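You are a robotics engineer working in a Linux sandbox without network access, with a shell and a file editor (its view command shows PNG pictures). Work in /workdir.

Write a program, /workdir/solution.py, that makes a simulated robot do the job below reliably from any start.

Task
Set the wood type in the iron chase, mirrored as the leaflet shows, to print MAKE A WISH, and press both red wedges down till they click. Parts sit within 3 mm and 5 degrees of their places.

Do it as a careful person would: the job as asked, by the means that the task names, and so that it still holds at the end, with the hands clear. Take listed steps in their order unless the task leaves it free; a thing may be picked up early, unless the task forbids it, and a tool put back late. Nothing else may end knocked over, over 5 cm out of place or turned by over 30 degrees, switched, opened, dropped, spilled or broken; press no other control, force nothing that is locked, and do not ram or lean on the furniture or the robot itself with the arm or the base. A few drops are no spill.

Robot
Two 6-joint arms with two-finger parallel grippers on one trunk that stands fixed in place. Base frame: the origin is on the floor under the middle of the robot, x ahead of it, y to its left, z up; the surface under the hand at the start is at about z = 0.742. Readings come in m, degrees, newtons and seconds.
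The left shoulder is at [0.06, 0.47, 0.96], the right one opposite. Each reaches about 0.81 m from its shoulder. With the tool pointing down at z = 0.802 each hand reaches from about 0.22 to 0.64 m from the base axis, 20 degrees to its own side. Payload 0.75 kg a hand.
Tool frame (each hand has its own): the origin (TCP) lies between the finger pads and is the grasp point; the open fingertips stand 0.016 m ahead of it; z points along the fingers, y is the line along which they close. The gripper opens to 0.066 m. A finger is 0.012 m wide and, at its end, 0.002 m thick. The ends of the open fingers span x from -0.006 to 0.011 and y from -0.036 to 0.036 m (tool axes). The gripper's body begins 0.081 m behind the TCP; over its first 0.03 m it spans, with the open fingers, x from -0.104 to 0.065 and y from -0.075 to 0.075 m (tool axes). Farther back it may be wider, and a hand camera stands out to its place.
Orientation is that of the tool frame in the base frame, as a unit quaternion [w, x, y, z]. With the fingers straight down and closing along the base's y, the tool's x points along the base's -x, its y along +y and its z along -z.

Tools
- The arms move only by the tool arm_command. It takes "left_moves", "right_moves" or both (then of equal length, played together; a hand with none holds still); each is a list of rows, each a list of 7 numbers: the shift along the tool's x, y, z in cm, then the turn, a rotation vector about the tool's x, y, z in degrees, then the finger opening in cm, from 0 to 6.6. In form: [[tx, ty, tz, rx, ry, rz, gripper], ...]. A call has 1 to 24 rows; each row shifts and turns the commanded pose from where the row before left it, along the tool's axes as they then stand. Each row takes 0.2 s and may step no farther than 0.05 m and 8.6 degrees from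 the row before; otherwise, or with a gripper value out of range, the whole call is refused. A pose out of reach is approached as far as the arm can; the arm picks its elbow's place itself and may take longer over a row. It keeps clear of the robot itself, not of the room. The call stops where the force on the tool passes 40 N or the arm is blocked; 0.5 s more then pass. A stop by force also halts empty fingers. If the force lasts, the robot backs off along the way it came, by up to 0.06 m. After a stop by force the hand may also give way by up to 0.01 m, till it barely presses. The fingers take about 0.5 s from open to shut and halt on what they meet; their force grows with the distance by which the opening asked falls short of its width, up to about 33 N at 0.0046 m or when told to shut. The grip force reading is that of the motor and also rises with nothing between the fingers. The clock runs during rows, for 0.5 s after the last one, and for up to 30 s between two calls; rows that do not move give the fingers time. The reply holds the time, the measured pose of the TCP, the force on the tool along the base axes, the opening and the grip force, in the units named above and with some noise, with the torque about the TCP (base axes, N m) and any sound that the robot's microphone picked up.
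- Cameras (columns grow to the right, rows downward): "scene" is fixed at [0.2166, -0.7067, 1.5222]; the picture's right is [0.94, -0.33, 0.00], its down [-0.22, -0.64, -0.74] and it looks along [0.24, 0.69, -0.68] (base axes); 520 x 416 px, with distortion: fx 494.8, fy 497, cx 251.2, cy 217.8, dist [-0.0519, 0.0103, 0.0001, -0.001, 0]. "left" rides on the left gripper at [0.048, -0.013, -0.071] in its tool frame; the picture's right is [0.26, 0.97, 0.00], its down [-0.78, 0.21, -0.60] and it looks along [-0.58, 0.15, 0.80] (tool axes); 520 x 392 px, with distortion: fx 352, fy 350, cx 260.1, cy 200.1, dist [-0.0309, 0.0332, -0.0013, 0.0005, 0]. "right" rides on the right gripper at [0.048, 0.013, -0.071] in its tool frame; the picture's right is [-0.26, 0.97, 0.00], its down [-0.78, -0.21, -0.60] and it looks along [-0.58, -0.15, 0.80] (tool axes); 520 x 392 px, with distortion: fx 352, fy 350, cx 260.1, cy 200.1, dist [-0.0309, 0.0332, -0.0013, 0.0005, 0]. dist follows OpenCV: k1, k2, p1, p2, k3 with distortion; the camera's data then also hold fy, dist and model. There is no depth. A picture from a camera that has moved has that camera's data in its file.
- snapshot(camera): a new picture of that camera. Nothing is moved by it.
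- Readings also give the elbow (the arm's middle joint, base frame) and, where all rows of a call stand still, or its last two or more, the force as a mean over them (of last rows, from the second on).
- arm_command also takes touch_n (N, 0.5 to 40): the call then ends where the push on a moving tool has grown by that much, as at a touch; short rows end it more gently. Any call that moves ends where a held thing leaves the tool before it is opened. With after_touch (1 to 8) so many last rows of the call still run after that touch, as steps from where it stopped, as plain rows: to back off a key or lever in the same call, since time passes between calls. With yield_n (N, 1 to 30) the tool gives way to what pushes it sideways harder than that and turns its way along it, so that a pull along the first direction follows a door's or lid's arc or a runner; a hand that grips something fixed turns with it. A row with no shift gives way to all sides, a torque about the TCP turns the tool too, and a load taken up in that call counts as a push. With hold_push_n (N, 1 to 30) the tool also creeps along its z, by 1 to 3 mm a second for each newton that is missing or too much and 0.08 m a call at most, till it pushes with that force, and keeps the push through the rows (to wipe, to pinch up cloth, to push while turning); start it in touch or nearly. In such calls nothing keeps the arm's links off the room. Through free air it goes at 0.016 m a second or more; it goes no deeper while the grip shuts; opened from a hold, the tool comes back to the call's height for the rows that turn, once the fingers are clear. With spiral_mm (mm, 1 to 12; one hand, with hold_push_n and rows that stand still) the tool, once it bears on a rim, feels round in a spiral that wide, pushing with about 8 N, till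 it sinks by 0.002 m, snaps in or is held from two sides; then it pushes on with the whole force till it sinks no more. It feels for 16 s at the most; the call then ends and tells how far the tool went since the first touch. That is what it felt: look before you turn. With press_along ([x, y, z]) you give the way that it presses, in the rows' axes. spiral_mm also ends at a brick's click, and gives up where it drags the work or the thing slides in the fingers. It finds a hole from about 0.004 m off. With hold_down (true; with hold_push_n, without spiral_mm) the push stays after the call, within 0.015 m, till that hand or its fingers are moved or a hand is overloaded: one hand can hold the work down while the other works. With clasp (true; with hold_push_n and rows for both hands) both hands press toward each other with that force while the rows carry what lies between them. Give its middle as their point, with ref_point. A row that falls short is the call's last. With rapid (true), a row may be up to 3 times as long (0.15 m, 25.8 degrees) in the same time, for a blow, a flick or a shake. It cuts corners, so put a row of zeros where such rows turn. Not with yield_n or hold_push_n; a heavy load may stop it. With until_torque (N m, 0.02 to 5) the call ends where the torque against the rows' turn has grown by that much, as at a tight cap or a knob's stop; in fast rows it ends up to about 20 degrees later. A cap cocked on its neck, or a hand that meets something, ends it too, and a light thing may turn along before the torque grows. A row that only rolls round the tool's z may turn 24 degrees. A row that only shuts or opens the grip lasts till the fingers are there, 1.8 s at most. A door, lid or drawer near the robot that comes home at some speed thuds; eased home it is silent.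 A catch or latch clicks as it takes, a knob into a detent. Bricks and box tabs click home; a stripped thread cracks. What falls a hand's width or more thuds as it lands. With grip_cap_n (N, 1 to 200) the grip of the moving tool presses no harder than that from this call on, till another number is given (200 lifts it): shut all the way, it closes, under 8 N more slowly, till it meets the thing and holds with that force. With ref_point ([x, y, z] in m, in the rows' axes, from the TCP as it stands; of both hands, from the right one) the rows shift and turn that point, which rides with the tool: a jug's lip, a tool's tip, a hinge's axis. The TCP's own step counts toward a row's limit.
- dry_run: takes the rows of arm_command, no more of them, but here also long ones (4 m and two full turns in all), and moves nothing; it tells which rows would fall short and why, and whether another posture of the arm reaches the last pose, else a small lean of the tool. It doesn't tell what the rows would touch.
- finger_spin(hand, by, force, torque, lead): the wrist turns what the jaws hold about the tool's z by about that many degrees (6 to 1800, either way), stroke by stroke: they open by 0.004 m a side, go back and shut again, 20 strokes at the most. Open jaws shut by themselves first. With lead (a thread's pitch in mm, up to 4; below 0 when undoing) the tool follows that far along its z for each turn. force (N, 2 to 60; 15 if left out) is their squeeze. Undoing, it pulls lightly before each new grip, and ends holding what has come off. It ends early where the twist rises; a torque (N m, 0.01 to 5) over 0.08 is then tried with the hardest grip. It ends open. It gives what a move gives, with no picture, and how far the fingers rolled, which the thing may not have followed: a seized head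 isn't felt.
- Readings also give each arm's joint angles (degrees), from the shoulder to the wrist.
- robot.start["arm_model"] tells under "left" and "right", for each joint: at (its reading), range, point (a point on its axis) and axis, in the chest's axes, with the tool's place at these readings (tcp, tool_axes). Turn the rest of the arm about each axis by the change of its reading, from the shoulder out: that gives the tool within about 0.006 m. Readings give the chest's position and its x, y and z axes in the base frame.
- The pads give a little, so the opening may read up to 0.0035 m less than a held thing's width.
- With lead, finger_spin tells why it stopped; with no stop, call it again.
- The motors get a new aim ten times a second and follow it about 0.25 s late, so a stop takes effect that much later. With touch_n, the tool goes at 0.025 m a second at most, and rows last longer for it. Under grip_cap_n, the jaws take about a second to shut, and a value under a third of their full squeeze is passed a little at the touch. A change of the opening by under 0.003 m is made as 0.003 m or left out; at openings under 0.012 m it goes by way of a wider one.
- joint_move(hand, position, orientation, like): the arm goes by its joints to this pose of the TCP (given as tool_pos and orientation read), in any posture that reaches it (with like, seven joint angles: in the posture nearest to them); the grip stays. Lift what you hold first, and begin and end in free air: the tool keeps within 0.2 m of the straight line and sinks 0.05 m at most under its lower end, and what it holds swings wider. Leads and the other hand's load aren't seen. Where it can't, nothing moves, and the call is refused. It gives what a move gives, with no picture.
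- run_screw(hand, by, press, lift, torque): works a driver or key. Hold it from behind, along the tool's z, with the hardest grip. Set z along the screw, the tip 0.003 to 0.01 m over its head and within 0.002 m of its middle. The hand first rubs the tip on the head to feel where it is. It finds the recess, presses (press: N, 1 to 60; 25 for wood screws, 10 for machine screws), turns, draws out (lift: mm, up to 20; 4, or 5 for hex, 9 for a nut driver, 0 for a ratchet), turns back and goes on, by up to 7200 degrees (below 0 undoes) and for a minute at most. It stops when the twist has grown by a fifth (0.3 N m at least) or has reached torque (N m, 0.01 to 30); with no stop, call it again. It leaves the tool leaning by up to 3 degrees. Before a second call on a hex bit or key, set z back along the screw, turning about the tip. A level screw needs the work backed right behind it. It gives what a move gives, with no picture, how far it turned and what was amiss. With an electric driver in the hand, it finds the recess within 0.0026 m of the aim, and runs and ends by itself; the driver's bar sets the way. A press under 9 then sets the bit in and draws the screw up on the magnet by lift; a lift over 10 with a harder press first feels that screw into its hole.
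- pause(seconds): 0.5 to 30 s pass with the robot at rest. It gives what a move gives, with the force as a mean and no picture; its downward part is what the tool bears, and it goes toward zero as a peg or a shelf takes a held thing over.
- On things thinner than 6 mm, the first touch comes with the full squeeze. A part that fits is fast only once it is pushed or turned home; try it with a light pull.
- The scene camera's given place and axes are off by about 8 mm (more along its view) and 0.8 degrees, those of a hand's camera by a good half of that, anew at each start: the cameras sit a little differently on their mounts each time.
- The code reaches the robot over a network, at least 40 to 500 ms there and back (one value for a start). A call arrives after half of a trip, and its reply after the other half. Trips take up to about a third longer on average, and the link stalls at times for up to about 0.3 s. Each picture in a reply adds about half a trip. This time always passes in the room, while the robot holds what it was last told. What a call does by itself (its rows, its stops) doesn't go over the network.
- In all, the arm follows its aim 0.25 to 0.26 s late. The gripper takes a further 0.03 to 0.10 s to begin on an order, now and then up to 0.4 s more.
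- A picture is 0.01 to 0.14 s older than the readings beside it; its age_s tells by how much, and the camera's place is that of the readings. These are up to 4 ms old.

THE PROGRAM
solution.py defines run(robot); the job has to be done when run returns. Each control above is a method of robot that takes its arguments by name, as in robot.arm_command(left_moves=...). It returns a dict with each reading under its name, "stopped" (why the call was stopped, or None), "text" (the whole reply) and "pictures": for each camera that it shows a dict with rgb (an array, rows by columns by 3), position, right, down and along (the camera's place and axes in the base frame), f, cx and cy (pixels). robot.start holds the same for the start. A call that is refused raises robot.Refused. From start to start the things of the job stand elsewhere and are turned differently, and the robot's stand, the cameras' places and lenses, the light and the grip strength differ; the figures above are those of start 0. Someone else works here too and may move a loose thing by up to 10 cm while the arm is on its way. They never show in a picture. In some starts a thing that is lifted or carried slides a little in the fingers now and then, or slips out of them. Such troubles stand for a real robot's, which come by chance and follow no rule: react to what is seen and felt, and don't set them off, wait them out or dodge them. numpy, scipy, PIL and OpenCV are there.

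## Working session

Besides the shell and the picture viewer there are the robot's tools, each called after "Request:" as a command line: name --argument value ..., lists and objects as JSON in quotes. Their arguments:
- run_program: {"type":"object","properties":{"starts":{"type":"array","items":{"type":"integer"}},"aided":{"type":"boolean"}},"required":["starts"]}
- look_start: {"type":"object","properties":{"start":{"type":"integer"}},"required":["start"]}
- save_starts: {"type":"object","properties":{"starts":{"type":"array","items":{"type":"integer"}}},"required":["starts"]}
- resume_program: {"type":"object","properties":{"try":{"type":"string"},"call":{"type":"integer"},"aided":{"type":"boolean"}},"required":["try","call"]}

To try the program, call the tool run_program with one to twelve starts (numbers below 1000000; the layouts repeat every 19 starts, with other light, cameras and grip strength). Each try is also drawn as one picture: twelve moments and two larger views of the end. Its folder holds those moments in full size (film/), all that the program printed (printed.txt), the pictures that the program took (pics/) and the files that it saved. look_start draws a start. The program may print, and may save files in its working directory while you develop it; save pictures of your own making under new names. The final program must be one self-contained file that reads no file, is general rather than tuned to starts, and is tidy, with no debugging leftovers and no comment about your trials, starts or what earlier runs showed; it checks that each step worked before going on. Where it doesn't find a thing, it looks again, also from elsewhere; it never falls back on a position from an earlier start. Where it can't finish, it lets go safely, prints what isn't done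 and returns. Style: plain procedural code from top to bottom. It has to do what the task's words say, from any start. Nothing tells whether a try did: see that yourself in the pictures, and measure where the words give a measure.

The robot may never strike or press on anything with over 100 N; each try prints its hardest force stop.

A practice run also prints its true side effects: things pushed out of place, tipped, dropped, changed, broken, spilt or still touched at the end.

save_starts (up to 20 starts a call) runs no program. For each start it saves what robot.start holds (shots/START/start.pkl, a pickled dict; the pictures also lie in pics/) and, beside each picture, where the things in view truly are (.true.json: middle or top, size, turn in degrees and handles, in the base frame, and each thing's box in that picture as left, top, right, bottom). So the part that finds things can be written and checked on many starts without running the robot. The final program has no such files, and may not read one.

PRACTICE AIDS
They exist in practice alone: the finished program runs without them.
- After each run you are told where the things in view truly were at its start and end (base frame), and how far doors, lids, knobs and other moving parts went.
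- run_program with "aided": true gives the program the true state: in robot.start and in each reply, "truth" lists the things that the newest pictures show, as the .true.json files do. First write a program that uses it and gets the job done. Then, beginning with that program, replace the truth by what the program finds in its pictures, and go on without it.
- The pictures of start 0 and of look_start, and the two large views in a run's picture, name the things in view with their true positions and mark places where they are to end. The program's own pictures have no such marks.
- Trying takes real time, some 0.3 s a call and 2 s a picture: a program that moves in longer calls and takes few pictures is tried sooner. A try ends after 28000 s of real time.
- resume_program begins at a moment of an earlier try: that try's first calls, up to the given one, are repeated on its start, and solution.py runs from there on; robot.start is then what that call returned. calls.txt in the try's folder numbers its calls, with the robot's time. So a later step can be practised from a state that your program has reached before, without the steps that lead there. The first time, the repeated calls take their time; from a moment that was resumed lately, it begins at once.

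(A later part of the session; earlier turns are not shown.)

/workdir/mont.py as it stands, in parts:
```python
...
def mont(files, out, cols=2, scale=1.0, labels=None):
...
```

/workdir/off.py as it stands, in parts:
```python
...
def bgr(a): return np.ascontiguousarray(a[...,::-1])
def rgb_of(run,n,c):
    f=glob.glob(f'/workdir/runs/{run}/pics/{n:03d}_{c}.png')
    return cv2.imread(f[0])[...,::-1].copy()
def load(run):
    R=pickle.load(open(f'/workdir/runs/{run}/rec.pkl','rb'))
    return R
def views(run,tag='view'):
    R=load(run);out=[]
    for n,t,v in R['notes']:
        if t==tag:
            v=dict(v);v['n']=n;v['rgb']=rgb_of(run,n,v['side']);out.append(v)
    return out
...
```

```bash
cd /workdir && ls && wc -l src/*.py dev.py off.py exp1.py exp2.py && cat src/10_geometry.py src/20_arms.py
```

```text
base.py
dev.py
exp1.py
exp2.py
grid.py
k1.py
k2.py
k3.py
k4.py
k5.py
lib.py
log.txt
mont.py
off.py
pics
runs
shots
solution.py
src
start0
t1.py
t2.py
v
   88 src/10_geometry.py
  190 src/20_arms.py
  144 src/30_camera.py
   34 dev.py
   34 off.py
   50 exp1.py
   23 exp2.py
  563 total
import cv2
import numpy as np
from scipy.spatial.transform import Rotation

MM = 0.001
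MAT = 0.742                     # height of the cutting mat
UP = np.array([0.0, 0.0, 1.0])
DOWN = np.diag([-1.0, 1.0, -1.0, 1.0])


class Trouble(Exception):
    """A step did not work out."""


# ---------------------------------------------------------------- poses

def shift(x, y, z):
    pose = np.eye(4)
    pose[:3, 3] = x, y, z
    return pose


def turn(axis, degrees):
    """Turns about x, y or z; degrees may be an array."""
    angle = np.radians(degrees)
    i, j = {'x': (1, 2), 'y': (2, 0), 'z': (0, 1)}[axis]
    pose = np.tile(np.eye(4), np.shape(angle) + (1, 1))
    pose[..., i, i] = pose[..., j, j] = np.cos(angle)
    pose[..., j, i] = np.sin(angle)
    pose[..., i, j] = -np.sin(angle)
    return pose


def inverse(pose):
    out = np.array(pose)
    out[..., :3, :3] = np.swapaxes(pose[..., :3, :3], -1, -2)
    out[..., :3, 3] = -np.einsum('...ij,...j->...i', out[..., :3, :3], pose[..., :3, 3])
    return out


def apply(pose, points):
    return points @ np.swapaxes(pose[..., :3, :3], -1, -2) + pose[..., None, :3, 3]


def twist(v):
    """The pose with shift v[:3] and rotation vector v[3:]."""
    pose = shift(*v[:3])
    pose[:3, :3] = cv2.Rodrigues(np.array(v[3:], float))[0]
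    return pose


def nudge(pose, v):
    """Shifts a pose by v[:3] and turns it about its own origin by v[3:], along the outer axes."""
    out = twist(v)
    out[:3, :3] = out[:3, :3] @ pose[:3, :3]
    out[:3, 3] += pose[:3, 3]
    return out


def change(start, end):
    """The nudge that takes start to end."""
    spin = Rotation.from_matrix(end[:3, :3] @ start[:3, :3].T).as_rotvec()
    return np.r_[end[:3, 3] - start[:3, 3], spin]


def apart(a, b):
    """Distance and angle (degrees) between two poses."""
    v = change(a, b)
    return np.linalg.norm(v[:3]), np.degrees(np.linalg.norm(v[3:]))


def lifted(pose, height):
    return shift(0, 0, height) @ pose


def heading(pose):
    return np.degrees(np.arctan2(pose[1, 0], pose[0, 0]))


def hand_pose(position, yaw, pitch=0.0, roll=0.0):
    """Fingers down; a positive pitch raises the camera."""
    return shift(*position) @ turn('z', yaw) @ DOWN @ turn('y', pitch) @ turn('x', roll)


def spread(metres, degrees):
    return np.r_[np.ones(3) * metres, np.radians(np.ones(3) * degrees)]


# ---------------------------------------------------------------- arm model

# Joints: waist, shoulder (from upright), elbow (from straight), forearm roll, wrist pitch, wrist roll.
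JOINT_LOW = np.array([-170.0, -20.0, 17.0, -100.0, 14.0, -168.0])
JOINT_HIGH = np.array([170.0, 77.0, 150.0, 100.0, 121.0, 168.0])
FRICTION = np.array([0.2, 0.7, 0.45, 0.25, 0.28, 0.3])      # first guess of each joint's lag, degrees
MOTORS = [0, 1, 3, 4, 5, 6]                                 # their places in the readings
OPEN = 0.066


def forward(arm, q):
    upper, fore, hand = arm['links']
    return (shift(*arm['shoulder']) @ turn('z', q[0]) @ turn('y', q[1]) @ shift(0, 0, upper)
            @ turn('y', q[2]) @ shift(0, 0, fore) @ turn('z', q[3]) @ turn('y', q[4])
            @ turn('z', q[5]) @ shift(0, 0, hand))


def backward(arm, pose):
    """Joint angles for one or many tool poses; the elbow is straight where a pose is too far."""
    upper, fore, hand = arm['links']
    wrist = pose[..., :3, 3] - hand * pose[..., :3, 2] - arm['shoulder']
    out = np.hypot(wrist[..., 0], wrist[..., 1])
    bend = np.arccos(np.clip((out ** 2 + wrist[..., 2] ** 2 - upper ** 2 - fore ** 2) / (2 * upper * fore), -1, 1))
    lean = np.arctan2(out, wrist[..., 2]) - np.arctan2(fore * np.sin(bend), upper + fore * np.cos(bend))
    waist = np.arctan2(wrist[..., 1], wrist[..., 0])
    r = turn('y', -np.degrees(lean + bend)) @ turn('z', -np.degrees(waist)) @ pose
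    return np.degrees(np.stack([waist, lean, bend, np.arctan2(r[..., 1, 2], r[..., 0, 2]),
                                np.arccos(np.clip(r[..., 2, 2], -1, 1)),
                                np.arctan2(r[..., 2, 1], -r[..., 2, 0])], -1))


def tool_at(arm, q):
    """Where the tool truly is at these joint readings."""
    return arm['base'] @ forward(arm, q + arm['offsets'])


def joints_for(arm, pose):
    return backward(arm, inverse(arm['base']) @ pose) - arm['offsets']


def margin(arm, pose):
    """Degrees left to the nearest joint limit; below zero the pose is out of reach."""
    q = joints_for(arm, pose)
    return np.minimum(q - JOINT_LOW, JOINT_HIGH - q).min(-1)


def read_pose(reply, side):
    w, x, y, z = reply[side + '_orientation']
    pose = shift(*reply[side + '_tool_pos'])
    pose[:3, :3] = Rotation.from_quat([x, y, z, w]).as_matrix()
    return pose


def frame(axes, position):
    pose = shift(*position)
    u, _, v = np.linalg.svd(np.transpose(axes))
    pose[:3, :3] = u @ v
    return pose


def camera_reading(picture):
    return frame([picture['right'], picture['down'], picture['along']], picture['position'])


def joint_axes(arm, q):
    """The six joints' axes, and the tool's motion for a turn of each (per radian)."""
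    pose = forward(arm, q)
    motion = np.transpose([change(pose, forward(arm, q + 1e-3 * e)) for e in np.eye(6)]) / np.radians(1e-3)
    return motion[3:].T, motion


def make_arm(robot, side):
    model = robot.start['arm_model'][side]
    chest = np.array(robot.start['chest position'])
    points = np.array([model['point'][1], model['point'][3], model['point'][5], model['tcp']]) + chest
    start = frame(model['tool_axes'], points[3])
    arm = {'robot': robot, 'side': side, 'shoulder': points[0],
           'links': np.linalg.norm(np.diff(points, axis=0), axis=1), 'base': np.eye(4), 'offsets': np.zeros(6),
           'given mount': inverse(start) @ camera_reading(robot.start['pictures'][side]),
           'aim': start, 'lag': np.array([-FRICTION, FRICTION]), 'opening': OPEN, 'width': OPEN,
           'heard': '', 'stopped': None}
    arm['mount'] = arm['given mount']
    arm['q'] = backward(arm, start)
    arm['signs'] = np.sign((joint_axes(arm, arm['q'])[0] * np.array(model['axis'])[MOTORS]).sum(1))
    arm['zeros'] = arm['q'] - arm['signs'] * np.array(model['at'])[MOTORS]
    return arm


# ---------------------------------------------------------------- moving

def tool(arm):
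    return tool_at(arm, arm['q'])


def take_reading(arm, reply):
    """Merges the rounded joint angles with the finer reading of the tool's place."""
    q = arm['signs'] * np.array(reply[arm['side'] + '_joint angles'])[MOTORS] + arm['zeros']
    weights = 1 / spread(0.07 * MM, 0.07)
    system = np.r_[joint_axes(arm, q)[1] * weights[:, None], np.eye(6) / np.radians(0.035)]
    misfit = np.r_[change(forward(arm, q), read_pose(reply, arm['side'])) * weights, np.zeros(6)]
    arm['q'] = q + np.degrees(np.linalg.lstsq(system, misfit, rcond=None)[0])
    arm['width'] = reply[arm['side'] + '_gripper_width']
    arm['heard'] += reply['text']


def send(arm, aims, **options):
    """Plays a list of joint aims as rows. False if the robot stopped on the way."""
    rows, last = [], arm['aim']
    for q in aims:
        goal = forward(arm, q)
        distance, angle = apart(last, goal)
        pieces = int(max(distance / 0.049, angle / 8.5)) + 1
        step = change(last, goal) / pieces
        for _ in range(pieces):
            axes = last[:3, :3]
            rows.append([*(step[:3] @ axes * 100), *np.degrees(step[3:] @ axes), arm['opening'] * 100])
            last = nudge(last, step)
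    for first in range(0, len(rows), 24):
        moves = {arm['side'] + '_moves': np.array(rows[first:first + 24]).tolist()}
        reply = arm['robot'].arm_command(**moves, **options)
        take_reading(arm, reply)
        arm['stopped'] = reply['stopped']
        if reply['stopped']:
            arm['aim'] = forward(arm, arm['q'])
            return False
    arm['aim'] = last
    return True


def joint_path(arm, goals, pace):
    """Joint angles, one set a row, along straight lines through the goals."""
    fine, lengths, q0 = [arm['q']], [0.0], arm['q']
    for goal in goals:
        q1 = joints_for(arm, goal)
        p0, p1 = tool_at(arm, q0)[:3, 3], goal[:3, 3]
        count = int(max(np.linalg.norm(p1 - p0) / 0.02, np.abs(q1 - q0).max() / 6)) + 2
        for t in np.arange(1, count + 1) / count:
            pose = tool_at(arm, q0 + t * (q1 - q0))
            pose[:3, 3] = p0 + t * (p1 - p0)
            q = joints_for(arm, pose)
            q[2] = max(q[2], JOINT_LOW[2] - 5)
            q[5] = (q[5] - fine[-1][5] + 180) % 360 - 180 + fine[-1][5]
            distance, angle = apart(forward(arm, fine[-1]), forward(arm, q))
            lengths.append(lengths[-1] + max(distance / pace, angle / 8.0) + 1e-6)
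            fine.append(q)
        q0 = q1
    total = lengths[-1]
    speeds = np.ones(int(np.ceil(total)) + (total > 0.6))
    speeds[[0, -1]] = 0.5
    marks = np.cumsum(speeds) / speeds.sum() * total
    return np.transpose([np.interp(marks, lengths, column) for column in np.transpose(fine)])


def move(arm, *goals, pace=0.04, free=True, still=0):
    """Moves through the goals, aiming each joint ahead by the lag that its friction causes.

    In free air the lags are learned from where the joints come to rest.
    """
    path = joint_path(arm, goals, pace)
    middle = arm['lag'].mean(0)
    reached, ways, aims = arm['q'].copy(), np.zeros(6), []
    for q in path:
        moving = np.abs(q - reached) > 0.03
        ways[moving] = np.sign(q - reached)[moving]
        reached[moving] = q[moving]
        aims.append(q + np.select([ways > 0, ways < 0], [arm['lag'][1], arm['lag'][0]], middle))
    arrived = send(arm, aims + aims[-1:] * still)
    if arrived and free:
        lag = aims[-1] - arm['q']
        for j in np.nonzero(ways)[0]:
            k = int(ways[j] > 0)
            arm['lag'][k, j] += np.clip(0.8 * (lag[j] - arm['lag'][k, j]), -0.3, 0.3)
    return arrived


def settle(arm, goal, tolerance, tries=4):
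    """Corrects until the tool is within the tolerance of the goal."""
    for attempt in range(tries + 1):
        distance, angle = apart(tool(arm), goal)
        if distance < tolerance and angle < 0.7:
            return True
        if attempt == tries or not move(arm, goal):
            return False


def set_opening(arm, opening, rows=2, **options):
    arm['opening'] = opening
    return send(arm, [arm['q'] + arm['lag'].mean(0)] * rows, **options)
```

```bash
cd /workdir && cat src/30_camera.py dev.py off.py mont.py exp1.py
```

```text
# ---------------------------------------------------------------- pictures

def project(view, points):
    """Pixels of points that are given in the camera's axes."""
    depth = np.maximum(points[..., 2], 0.005)
    x, y = points[..., 0] / depth, points[..., 1] / depth
    k1, k2, p1, p2, k3 = view['dist']
    r = np.minimum(x * x + y * y, 1.5)
    radial = 1 + r * (k1 + r * (k2 + r * k3))
    return np.stack([view['f'] * (x * radial + 2 * p1 * x * y + p2 * (r + 2 * x * x)) + view['cx'],
                     view['fy'] * (y * radial + p1 * (r + 2 * y * y) + 2 * p2 * x * y) + view['cy']], -1)


def pixels_of(view, points):
    return project(view, apply(inverse(view['pose']), points))


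def rays(view, pixels):
    lens = np.array([[view['f'], 0, view['cx']], [0, view['fy'], view['cy']], [0, 0, 1]])
    flat = cv2.undistortPoints(np.array(pixels, float).reshape(-1, 1, 2), lens, np.array(view['dist'], float))
    return np.c_[flat.reshape(-1, 2), np.ones(len(flat))]


def on_level(camera, directions, height):
    along = directions @ camera[:3, :3].T
    return camera[:3, 3] + along * ((height - camera[2, 3]) / np.minimum(along[:, 2], -1e-3))[:, None]


def place_view(arm, view):
    view['tool'] = tool_at(arm, view['q'])
    view['pose'] = view['tool'] @ arm['mount']


def look(arm):
    """A new picture from the arm's camera, with the camera's true pose."""
    view = dict(arm['robot'].snapshot(camera=arm['side'])['pictures'][arm['side']])
    view.update(q=arm['q'], width=arm['width'], side=arm['side'])
    place_view(arm, view)
    return view


# ---------------------------------------------------------------- calibration on the mat's grid

GRID, FINE_GRID = 0.05, 0.01


def grid_pixels(view):
    """Points on the thin bright lines of the green mat: pixels, normals and strengths."""
    smooth = cv2.medianBlur(view['rgb'], 9).astype(np.float32)
    green = (smooth[..., 1] > 1.17 * smooth[..., 0]) & (smooth[..., 1] > smooth[..., 2]) & (smooth[..., 1] > 40)
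    green = cv2.erode(green.astype(np.uint8), np.ones((9, 9)), borderValue=0) > 0
    bright = cv2.GaussianBlur(np.log(view['rgb'].sum(2, dtype=np.float32) + 20), (0, 0), 1.3)
    gy, gx = np.gradient(bright)
    gxy, gxx = np.gradient(gx)
    gyy = np.gradient(gy, axis=0)
    mean, split = (gxx + gyy) / 2, np.hypot((gxx - gyy) / 2, gxy)
    across = 0.5 * np.arctan2(2 * gxy, gxx - gyy) + np.pi / 2
    nx, ny, strength = np.cos(across), np.sin(across), split - mean
    step = (gx * nx + gy * ny) / np.maximum(strength, 1e-9)
    ridge = (green & (strength > 0.003) & (mean + split > -0.3 * strength)
             & (np.maximum(np.abs(step * nx), np.abs(step * ny)) < 0.55))
    rows, columns = np.nonzero(ridge)
    normals = np.c_[nx[ridge], ny[ridge]]
    return np.c_[columns, rows] + step[ridge, None] * normals, normals, strength[ridge]


def least_squares(residuals, size, weigh, rounds):
    """Reweighted Gauss-Newton from zero: the solution, its residuals, weights and Jacobian."""
    x = np.zeros(size)
    for _ in range(rounds):
        r = residuals(x)
        jacobian = np.stack([(residuals(x + 1e-6 * e) - r) / 1e-6 for e in np.eye(size)], 1)
        w = weigh(r)
        x = x - np.linalg.lstsq(jacobian * np.sqrt(w)[:, None], r * np.sqrt(w), rcond=None)[0]
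    return x, residuals(x), w, jacobian


def pose_on_grid(view):
    """The camera's pose that the grid shows (up to whole squares) and its covariance, or None."""
    pixels, normals, strength = grid_pixels(view)
    if len(pixels) < 500:
        return None
    camera = view['pose']
    ray, ray_along, ray_across = (rays(view, pixels + d) for d in (0, normals[:, ::-1] * [-1, 1], normals))
    spots = on_level(camera, ray, MAT)
    run = np.abs(on_level(camera, ray_along, MAT) - spots)
    keep = (run[:, :2].min(1) < 0.27 * run.max(1)) & (np.linalg.norm(spots - camera[:3, 3], axis=1) < 0.5)
    keep &= np.arange(len(keep)) % (keep.sum() // 4000 + 1) == 0
    ray, ray_along, ray_across, strength = ray[keep], ray_along[keep], ray_across[keep], strength[keep]
    axis = np.argmin(run[keep, :2], 1)
    if min((axis == 0).sum(), (axis == 1).sum()) < 150:
        return None
    every = np.arange(len(axis))

    def coordinate(pose, directions=ray):
        return on_level(pose, directions, MAT)[every, axis]

    planes = np.cross(ray, ray_along)
    planes /= np.linalg.norm(planes, axis=1)[:, None]
    spin = least_squares(lambda v: (planes @ nudge(camera, np.r_[0, 0, 0, v])[:3, :3].T)[every, 1 - axis],
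                         3, lambda r: strength / (1 + (r / 0.03) ** 2), 10)[0]
    camera = nudge(camera, np.r_[0, 0, 0, spin])
    heights = np.arange(-25, 26) * MM
    phases = np.array([[(strength ** 2 * np.exp(2j * np.pi * coordinate(lifted(camera, h)) / GRID))[axis == a].sum()
                        for a in (0, 1)] for h in heights])
    best = np.argmax(np.abs(phases).sum(1))
    camera = shift(*(-np.angle(phases[best]) * GRID / (2 * np.pi)), heights[best]) @ camera
    for period, slack, power in ((GRID, 6, 2), (GRID, 3, 2), (GRID, 1.5, 2), (FINE_GRID, 1, 1), (FINE_GRID, 0.5, 1)):
        lines = np.round(coordinate(camera) / period) * period
        pixel = np.abs(coordinate(camera, ray_across) - coordinate(camera))
        v, r, w, jacobian = least_squares(lambda v: (coordinate(nudge(camera, v)) - lines) / pixel, 6,
                                          lambda r: strength ** power / (1 + (r / slack) ** 2) ** 2, 6)
        camera = nudge(camera, v)
    if np.average(np.abs(r) < 0.7, weights=strength) < 0.7:
        return None
    information = jacobian.T @ (jacobian * w[:, None]) / w.sum() * len(r) / 10
    return camera, np.linalg.inv(information) + np.diag(spread(0.2 * MM, 0.04) ** 2)


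CALIBRATION_SPREAD = np.r_[np.radians([1.5, 1.5, 1.5, 2.5, 2.5, 2.5]), 0.03, 0.03, 0.006,
                           np.radians([0.4, 0.4]), spread(0.005, 0.6)]


def set_calibration(arm, x):
    arm['offsets'] = np.degrees(x[:6])
    arm['base'] = shift(*arm['shoulder']) @ twist(np.r_[x[6:11], 0]) @ shift(*-arm['shoulder'])
    arm['mount'] = twist(x[11:]) @ arm['given mount']


def calibrate(arm, sightings):
    """Fits the joints' zeros, the arm's foot and the camera's seat to poses seen on the grid."""
    def residuals(x):
        set_calibration(arm, x)
        errors = [weight @ change(tool_at(arm, q) @ arm['mount'], seen) for q, seen, weight in sightings]
        return np.concatenate(errors + [x / CALIBRATION_SPREAD])

    def weigh(r):
        misfit = (r[:6 * len(sightings)].reshape(-1, 6) ** 2).mean(1)
        return np.r_[np.repeat(1 / (1 + misfit / max(4, 3 * np.median(misfit))), 6), np.ones(len(CALIBRATION_SPREAD))]

    r = least_squares(residuals, len(CALIBRATION_SPREAD), weigh, 6)[1]
    return np.sqrt((r[:6 * len(sightings)].reshape(-1, 6) ** 2).mean(1))



# ---- development recorder
import pickle as _pickle, time as _time, traceback as _tb
np.set_printoptions(precision=2,suppress=True,linewidth=170)
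REC={'calls':[],'notes':[]}
_log=open('log.txt','w')
def note(*a):
    print(f"[{len(REC['calls'])}]",*a,file=_log,flush=True)
def keep(tag,x): REC['notes'].append((len(REC['calls']),tag,x))
def _strip(r):
    r=dict(r)
    if 'pictures' in r: r['pictures']={c:{k:v for k,v in p.items() if k!='rgb'} for c,p in r['pictures'].items()}
    return r
class _Rec:
    def __init__(s,r): s._r=r;s.start=r.start;s.Refused=r.Refused;REC['start']=_strip(r.start)
    def __getattr__(s,n):
        def f(**k):
            try: r=getattr(s._r,n)(**k)
            except s._r.Refused as e:
                note('REFUSED',n,e);raise
            REC['calls'].append((n,k,_strip(r)))
            ex=[l for l in r['text'].split('\n') if not l.startswith(('left_','right_','t:','chest','left joints','right joints','taken'))]
            if r['stopped'] or ex: note('   >>',n,r['stopped'],ex)
            return r
        return f
_run=run
def run(robot):
    t=_time.time();c=_time.process_time()
    try: _run(_Rec(robot))
    except Exception:
        note(_tb.format_exc());raise
    finally:
        note('real',round(_time.time()-t),'cpu',round(_time.process_time()-c))
        _pickle.dump(REC,open('rec.pkl','wb'))
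# offline helpers
import pickle,glob,sys,time,os
for _f in sorted(glob.glob('/workdir/src/*.py')): exec(compile(open(_f).read(),_f,'exec'))
from mont import mont
np.set_printoptions(precision=2,suppress=True,linewidth=170)
def note(*a): print(*a)
def keep(*a): pass
def bgr(a): return np.ascontiguousarray(a[...,::-1])
def rgb_of(run,n,c):
    f=glob.glob(f'/workdir/runs/{run}/pics/{n:03d}_{c}.png')
    return cv2.imread(f[0])[...,::-1].copy()
def load(run):
    R=pickle.load(open(f'/workdir/runs/{run}/rec.pkl','rb'))
    return R
def views(run,tag='view'):
    R=load(run);out=[]
    for n,t,v in R['notes']:
        if t==tag:
            v=dict(v);v['n']=n;v['rgb']=rgb_of(run,n,v['side']);out.append(v)
    return out
class Fake: pass
def arms_of(R):
    r=Fake();r.start=R['start'];return {s:make_arm(r,s) for s in('left','right')}
def aims_of(R):
    A=arms_of(R);out=[]
    for n,(name,k,r) in enumerate(R['calls'],1):
        if name!='arm_command': continue
        for s,a in A.items():
            if s+'_moves' in k:
                qs=[]
                for w in k[s+'_moves']:
                    a['aim']=a['aim']@twist(np.r_[np.array(w[:3])/100,np.radians(w[3:6])]);qs.append(backward(a,a['aim']))
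                q=backward(a,read_pose(r,s));out.append((n,s,np.array(qs),a['q'],q,r));a['q']=q
    return out
import sys, cv2, numpy as np
def mont(files, out, cols=2, scale=1.0, labels=None):
    ims=[cv2.imread(f) if isinstance(f,str) else f for f in files]
    ims=[cv2.resize(i,None,fx=scale,fy=scale,interpolation=cv2.INTER_CUBIC) if scale!=1 else i.copy() for i in ims]
    h=max(i.shape[0] for i in ims); w=max(i.shape[1] for i in ims)
    rows=(len(ims)+cols-1)//cols
    M=np.zeros((rows*h,cols*w,3),np.uint8)
    for k,i in enumerate(ims):
        if labels: cv2.putText(i,str(labels[k]),(3,14),0,0.5,(0,255,255),1)
        M[k//cols*h:k//cols*h+i.shape[0],k%cols*w:k%cols*w+i.shape[1]]=i
    cv2.imwrite(out,M)
if __name__=='__main__':
    mont(sys.argv[4:],sys.argv[1],int(sys.argv[2]),float(sys.argv[3]),[f.split('/')[-1] for f in sys.argv[4:]])
CAL_POSES=[((0.33,0.12,0.99),0,25,0),((0.42,0.16,0.97),0,20,8),((0.40,0.30,0.98),0,30,-8),((0.45,0.22,0.93),70,20,0),
           ((0.36,0.08,0.90),100,25,10),((0.33,0.27,0.86),60,0,-12),((0.50,0.25,0.87),0,-12,0),((0.42,0.12,0.90),-60,0,10),((0.34,0.2,0.92),-110,22,-8),((0.30,0.1,0.86),-30,28,0)]
def run(robot):
    arms={s:make_arm(robot,s) for s in('left','right')}
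    truth=robot.start['truth']
    sg={'left':1,'right':-1}
    def park(a): move(a,hand_pose((0.30,0.40*sg[a['side']],0.95),0))
    park(arms['right'])
    for s,a in arms.items():
        S=[];k=sg[s]
        for p,y,pi,ro in CAL_POSES:
            goal=hand_pose((p[0],p[1]*k,p[2]),y*k,pi,ro*k)
            m=margin(a,goal)
            if m<0: note('skip',p,m);continue
            move(a,goal,still=1);e=change(goal,tool(a));v=look(a)
            keep('view',{k_:x for k_,x in v.items() if k_!='rgb'})
            t=_time.time();o=pose_on_grid(v)
            if o is None: note('nogrid');continue
            d=change(v['pose'],o[0])
            S.append((v['q'],o[0],np.linalg.inv(np.linalg.cholesky(o[1]))))
            r=calibrate(a,S)
            note(s,'err',e[:3]*1000,'innov',d[:3]*1000,np.degrees(d[3:]),'sd',np.sqrt(np.diag(o[1]))[:3]*1000,r,round(_time.time()-t,2))
        note(a['offsets'],change(a['given mount'],a['mount'])[:3]*1000,a['lag'])
        keep('cal',{k_:x for k_,x in a.items() if k_ not in('robot','heard')})
        def shot(goal,tag):
            if margin(a,goal)<0: return False
            move(a,goal,still=1);e=change(goal,tool(a));v=look(a);v['tag']=tag
            keep('view',{k_:x for k_,x in v.items() if k_!='rgb'});note(tag,'err',e[:3]*1000,np.degrees(e[3:]));return True
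        for t in truth:
            c=np.array(t['centre'])
            if not any(w in t['name'] for w in('block','wedge','chase')): continue
            if (c[1]>0.0)!=(s=='left'): continue
            if 'chase' in t['name']:
                for y,dy in((90,-0.05),(90,0.05),(0,0),(-90,0.05),(-90,-0.04)): shot(hand_pose((c[0],c[1]+dy,0.82),y,15),t['name'])
                continue
            n=0
            for y,pi in [(-60*k,20),(60*k,-15),(0,20),(130*k,20),(-120*k,0),(60*k,20),(90*k,-20),(30*k,-25)]:
                g=hand_pose((c[0],c[1],0.835),y,pi)@shift(0.008,0,0)
                n+=shot(g,t['name'])
                if n>=(5 if 'wedge' in t['name'] else 2): break
        p0=np.array([0.33,0.08*k,0.85])
        for o in(0.05,0.034,0.02,0.0,0.066):
            set_opening(a,o,3);shot(hand_pose(p0,0,25),'fingers')
        rng=np.random.default_rng(0)
        for i in range(8):
            p0=p0+rng.normal(size=3)*0.003*(1+3*(i%2));goal=hand_pose(p0,0,25);out=[]
            for j in range(3):
                move(a,goal);out.append(change(goal,tool(a))[:3]*1000)
            note('servo',*out)
        park(a)
```

View /workdir/start0/pics/000_scene.png

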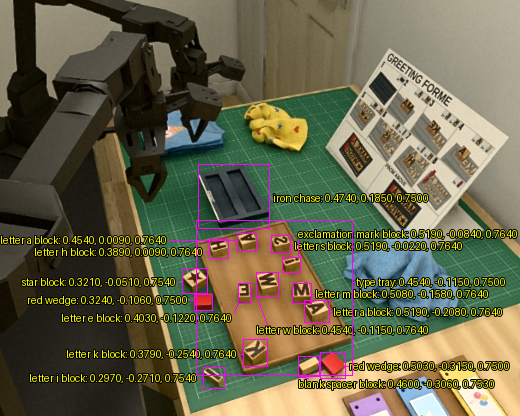

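```bash
cd /workdir && ls runs runs/005_start0 && cat > t.py <<'E'
exec(open('off.py').read())
V=views('005_start0')
for v in V: print(v['n'],v['side'],v.get('tag'),v['pose'][:3,3]*1000,v['width'])
R=load('005_start0')
for t in R['start']['truth']: print(t)
E
python3 t.py | cut -c1-260
```

```text
runs:
002_start7
003_start0
004_start0
004_start7
005_start0
005_start4
005_start7
006_start0
006_start9

runs/005_start0:
calls.txt
film
film.png
log.txt
pics
printed.txt
rec.pkl
solution.pyTraceback (most recent call last):
  File "/workdir/t.py", line 2, in <module>
    V=views('005_start0')
  File "<string>", line 19, in views
  File "<string>", line 11, in rgb_of
IndexError: list index out of range
```

```bash
cd /workdir && ls runs/005_start0/pics | head -80 | tr '\n' ' '; ls runs/005_start0/pics | wc -l; head -20 runs/005_start0/calls.txt | cut -c1-200; python3 - <<'E'
exec(open('off.py').read())
R=load('005_start0')
print([n for n,t,v in R['notes'] if t=='view'])
E
df -h /workdir | tail -1; du -sh runs/*
```

```text
000_left.json 000_left.png 000_right.json 000_right.png 000_scene.json 000_scene.png 003_left.json 003_left.png 006_left.json 006_left.png 008_left.json 008_left.png 011_left.json 011_left.png 013_left.json 013_left.png 016_left.json 016_left.png 018_left.json 018_left.png 021_left.json 021_left.png 023_left.json 023_left.png 026_left.json 026_left.png 028_left.json 028_left.png 031_left.json 031_left.png 033_left.json 033_left.png 037_left.json 037_left.png 041_left.json 041_left.png 043_left.json 043_left.png 046_left.json 046_left.png 048_left.json 048_left.png 051_left.json 051_left.png 054_left.json 054_left.png 058_left.json 058_left.png 061_left.json 061_left.png 065_left.json 065_left.png 068_left.json 068_left.png 100_right.json 100_right.png 102_right.json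 102_right.png 104_right.json 104_right.png 107_right.json 107_right.png 109_right.json 109_right.png 111_right.json 111_right.png 114_right.json 114_right.png 116_right.json 116_right.png 118_right.json 118_right.png 121_right.json 121_right.png 123_right.json 123_right.png 126_right.json 126_right.png 129_right.json 129_right.png 138
1 2.4 s arm_command
2 4.2 s arm_command
3 4.4 s snapshot
4 6.4 s arm_command
5 6.5 s snapshot
6 8.5 s arm_command
7 8.7 s snapshot
8 11.9 s arm_command
9 12.0 s snapshot
10 14.2 s arm_command
11 14.3 s snapshot
12 17.2 s arm_command
13 17.3 s snapshot
14 20.1 s arm_command
15 20.3 s snapshot
16 23.1 s arm_command
17 23.2 s snapshot
18 26.1 s arm_command
19 26.2 s snapshot
20 29.7 s arm_command
[3, 5, 7, 9, 11, 13, 15, 17, 19, 21, 23, 25, 27, 30, 33, 35, 37, 39, 41, 44, 47, 50, 53, 56, 83, 85, 87, 89, 91, 93, 95, 97, 99, 101, 103, 105, 108, 110, 112, 114, 116, 118, 120, 122, 125, 127, 129, 131, 134, 136, 138, 141, 143, 145, 147, 150, 152, 154, 156, 158, 161, 164, 167, 170, 173, 176]
/dev/vda        252G  1.6G   80G   2% /
1.1M	runs/002_start7
25M	runs/003_start0
55M	runs/004_start0
57M	runs/004_start7
23M	runs/005_start0
25M	runs/005_start4
15M	runs/005_start7
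5.9M	runs/006_start0
5.8M	runs/006_start9
```

```bash
cd /workdir && python3 - <<'E'
s=open('off.py').read()
old=s[s.index('def rgb_of'):s.index('def load')]
new='''def rgb_of(run,n,c,R=None):
    R=R or load(run)
    if n==0: return cv2.imread(f'/workdir/runs/{run}/pics/000_{c}.png')[...,::-1].copy()
    fs=sorted([f for f in glob.glob(f'/workdir/runs/{run}/pics/*.png') if not os.path.basename(f).startswith('000_')],key=lambda f:int(os.path.basename(f).split('_')[0]))
    k=sum(len(x[2].get('pictures',{})) for x in R['calls'][:n-1])
    assert fs[k].endswith(c+'.png'),(fs[k],c)
    return cv2.imread(fs[k])[...,::-1].copy()
'''
s=s.replace(old,new).replace("rgb_of(run,n,v['side'])","rgb_of(run,n,v['side'],R)")
open('off.py','w').write(s)
E
python3 t.py | cut -c1-260
```

```text
3 left None [ 317.4  106.1 1073.5] 0.066
5 left None [ 400.03  156.7  1055.68] 0.066
7 left None [ 395.87  273.17 1062.9 ] 0.066
9 left None [ 458.7   198.68 1016.63] 0.066
11 left None [366.82  68.5  994.43] 0.066
13 left None [333.99 208.68 932.18] 0.066
15 left None [433.76 230.98 933.78] 0.066
17 left None [387.52 161.57 980.54] 0.066
19 left None [ 321.94  230.42 1010.14] 0.066
21 left None [283.06  87.61 953.16] 0.066
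23 left letter a block [456.   -26.45 927.59] 0.066
25 left letter a block [389.24 -49.98 872.51] 0.066
27 left letter h block [366.36 -66.71 891.11] 0.066
30 left letter h block [402.01  70.8  910.89] 0.066
33 left iron chase [491.49 106.96 910.03] 0.066
35 left iron chase [492.24 206.   909.91] 0.066
37 left iron chase [444.96 166.32 909.02] 0.066
39 left iron chase [455.57 265.17 907.41] 0.066
41 left iron chase [454.49 174.04 908.93] 0.066
44 left fingers [316.1   62.93 941.96] 0.0499
47 left fingers [316.21  61.84 942.55] 0.0341
50 left fingers [315.18  60.45 942.46] 0.0199
53 left fingers [314.78  60.29 941.58] 0.0
56 left fingers [316.5   60.98 941.97] 0.0658
83 right None [ 316.4 -107.8 1071.9] 0.066
85 right None [ 399.37 -158.52 1051.52] 0.066
87 right None [ 392.9  -278.85 1058.62] 0.066
89 right None [ 453.86 -197.7  1013.76] 0.066
91 right None [356.28 -69.32 990.91] 0.066
93 right None [ 326.83 -217.21  933.58] 0.066
95 right None [ 437.88 -242.13  934.29] 0.066
97 right None [ 400.54 -165.16  977.69] 0.066
99 right None [ 328.23 -223.35 1008.67] 0.066
101 right None [292.11 -97.14 950.59] 0.066
103 right letter m block [479.39 -91.87 893.75] 0.066
105 right letter m block [ 531.19 -143.76  921.47] 0.066
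108 right letter k block [ 359.57 -273.7   925.63] 0.066
110 right letter k block [ 348.57 -186.62  894.75] 0.066
112 right letter e block [ 382.88 -142.2   926.07] 0.066
114 right letter e block [374.27 -55.26 891.67] 0.066
116 right blank spacer block [ 438.99 -324.61  925.03] 0.066
118 right blank spacer block [ 429.56 -237.39  894.39] 0.066
120 right letter a block [ 489.42 -141.03  895.12] 0.066
122 right letter a block [ 540.56 -195.03  923.44] 0.066
125 right star block [302.57 -70.46 926.95] 0.066
127 right star block [292.53  16.54 894.92] 0.066
129 right letter w block [424.59 -49.12 894.15] 0.066
131 right letter w block [ 476.4  -101.95  925.59] 0.066
134 right letter i block [ 276.98 -290.22  928.21] 0.066
136 right letter i block [ 268.01 -203.02  897.68] 0.066
138 right exclamation mark block [541.53 -72.46 923.75] 0.066
141 right red wedge [ 305.16 -124.71  921.66] 0.066
143 right red wedge [294.5  -40.89 891.23] 0.066
145 right red wedge [298.97 -99.85 926.92] 0.066
147 right red wedge [ 344.8  -160.33  911.83] 0.066
150 right red wedge [317.89 -80.47 926.94] 0.066
152 right red wedge [ 480.93 -334.56  922.32] 0.066
154 right red wedge [ 472.16 -247.45  892.24] 0.066
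156 right red wedge [ 475.76 -307.71  925.01] 0.066
158 right red wedge [ 524.88 -301.87  924.74] 0.066
161 right red wedge [ 523.78 -369.36  909.88] 0.066
164 right fingers [320.43 -72.34 939.84] 0.0499
167 right fingers [321.89 -72.11 941.82] 0.0341
170 right fingers [322.01 -72.04 942.43] 0.0199
173 right fingers [321.21 -72.22 940.03] 0.0
176 right fingers [319.62 -74.41 937.42] 0.066
{'name': 'letter m block', 'centre': [0.508, -0.158, 0.764], 'size': [0.033, 0.034, 0.023], 'yaw': -17.0, 'tilt': 0, 'foot_top_z': [0.752, 0.775]}
{'name': 'letter a block', 'centre': [0.454, 0.009, 0.764], 'size': [0.027, 0.034, 0.023], 'yaw': 91.0, 'tilt': 0, 'foot_top_z': [0.752, 0.775]}
{'name': 'letter k block', 'centre': [0.379, -0.254, 0.764], 'size': [0.026, 0.034, 0.023], 'yaw': -69.0, 'tilt': 0, 'foot_top_z': [0.752, 0.775]}
{'name': 'letter e block', 'centre': [0.403, -0.122, 0.764], 'size': [0.022, 0.034, 0.023], 'yaw': -15.0, 'tilt': 0, 'foot_top_z': [0.752, 0.775]}
{'name': 'blank spacer block', 'centre': [0.46, -0.306, 0.753], 'size': [0.013, 0.034, 0.021], 'yaw': 98.0, 'tilt': 0, 'foot_top_z': [0.742, 0.763]}
{'name': 'letter a block', 'centre': [0.519, -0.208, 0.764], 'size': [0.027, 0.034, 0.023], 'yaw': -85.0, 'tilt': 0, 'foot_top_z': [0.752, 0.775]}
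{'name': 'star block', 'centre': [0.321, -0.051, 0.754], 'size': [0.036, 0.034, 0.023], 'yaw': 21.0, 'tilt': 0, 'foot_top_z': [0.742, 0.765]}
{'name': 'letter w block', 'centre': [0.454, -0.115, 0.764], 'size': [0.037, 0.034, 0.023], 'yaw': -95.0, 'tilt': 0, 'foot_top_z': [0.752, 0.775]}
{'name': 'letter i block', 'centre': [0.297, -0.271, 0.754], 'size': [0.012, 0.034, 0.023], 'yaw': -146.0, 'tilt': 0, 'foot_top_z': [0.742, 0.765]}
{'name': 'letter s block', 'centre': [0.519, -0.022, 0.764], 'size': [0.024, 0.034, 0.023], 'yaw': -91.0, 'tilt': 0, 'foot_top_z': [0.752, 0.775]}
{'name': 'letter h block', 'centre': [0.389, 0.009, 0.764], 'size': [0.025, 0.034, 0.023], 'yaw': -90.0, 'tilt': 0, 'foot_top_z': [0.752, 0.775]}
{'name': 'exclamation mark block', 'centre': [0.519, -0.084, 0.764], 'size': [0.014, 0.034, 0.023], 'yaw': 92.0, 'tilt': 0, 'foot_top_z': [0.752, 0.775]}
{'name': 'red wedge', 'centre': [0.324, -0.106, 0.75], 'size': [0.016, 0.033, 0.03], 'yaw': 74.0, 'tilt': 90, 'foot_top_z': [0.742, 0.758]}
{'name': 'red wedge', 'centre': [0.503, -0.315, 0.75], 'size': [0.016, 0.033, 0.03], 'yaw': -90.0, 'tilt': 92, 'foot_top_z': [0.74, 0.76]}
{'name': 'iron chase', 'centre': [0.474, 0.185, 0.75], 'size': [0.193, 0.12, 0.016], 'yaw': -90.0, 'tilt': 0, 'foot_top_z': [0.742, 0.758]}
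{'name': 'type tray', 'centre': [0.454, -0.115, 0.75], 'size': [0.33, 0.21, 0.016], 'yaw': -90.0, 'tilt': 0, 'foot_top_z': [0.742, 0.758]}
```

```bash
cd /workdir && cat > t.py <<'E'
exec(open('off.py').read())
V=views('005_start0')
W=[v for v in V if v.get('tag')=='red wedge']
mont([bgr(v['rgb']) for v in W[:9]],'v/a.png',3,1.0,[v['n'] for v in W])
W=[v for v in V if v.get('tag')=='iron chase']+[v for v in V if v.get('tag')=='fingers'][:5]
mont([bgr(v['rgb']) for v in W[:9]],'v/b.png',3,1.0,[v['n'] for v in W])
E
python3 t.py
```

```text
(no output)
```

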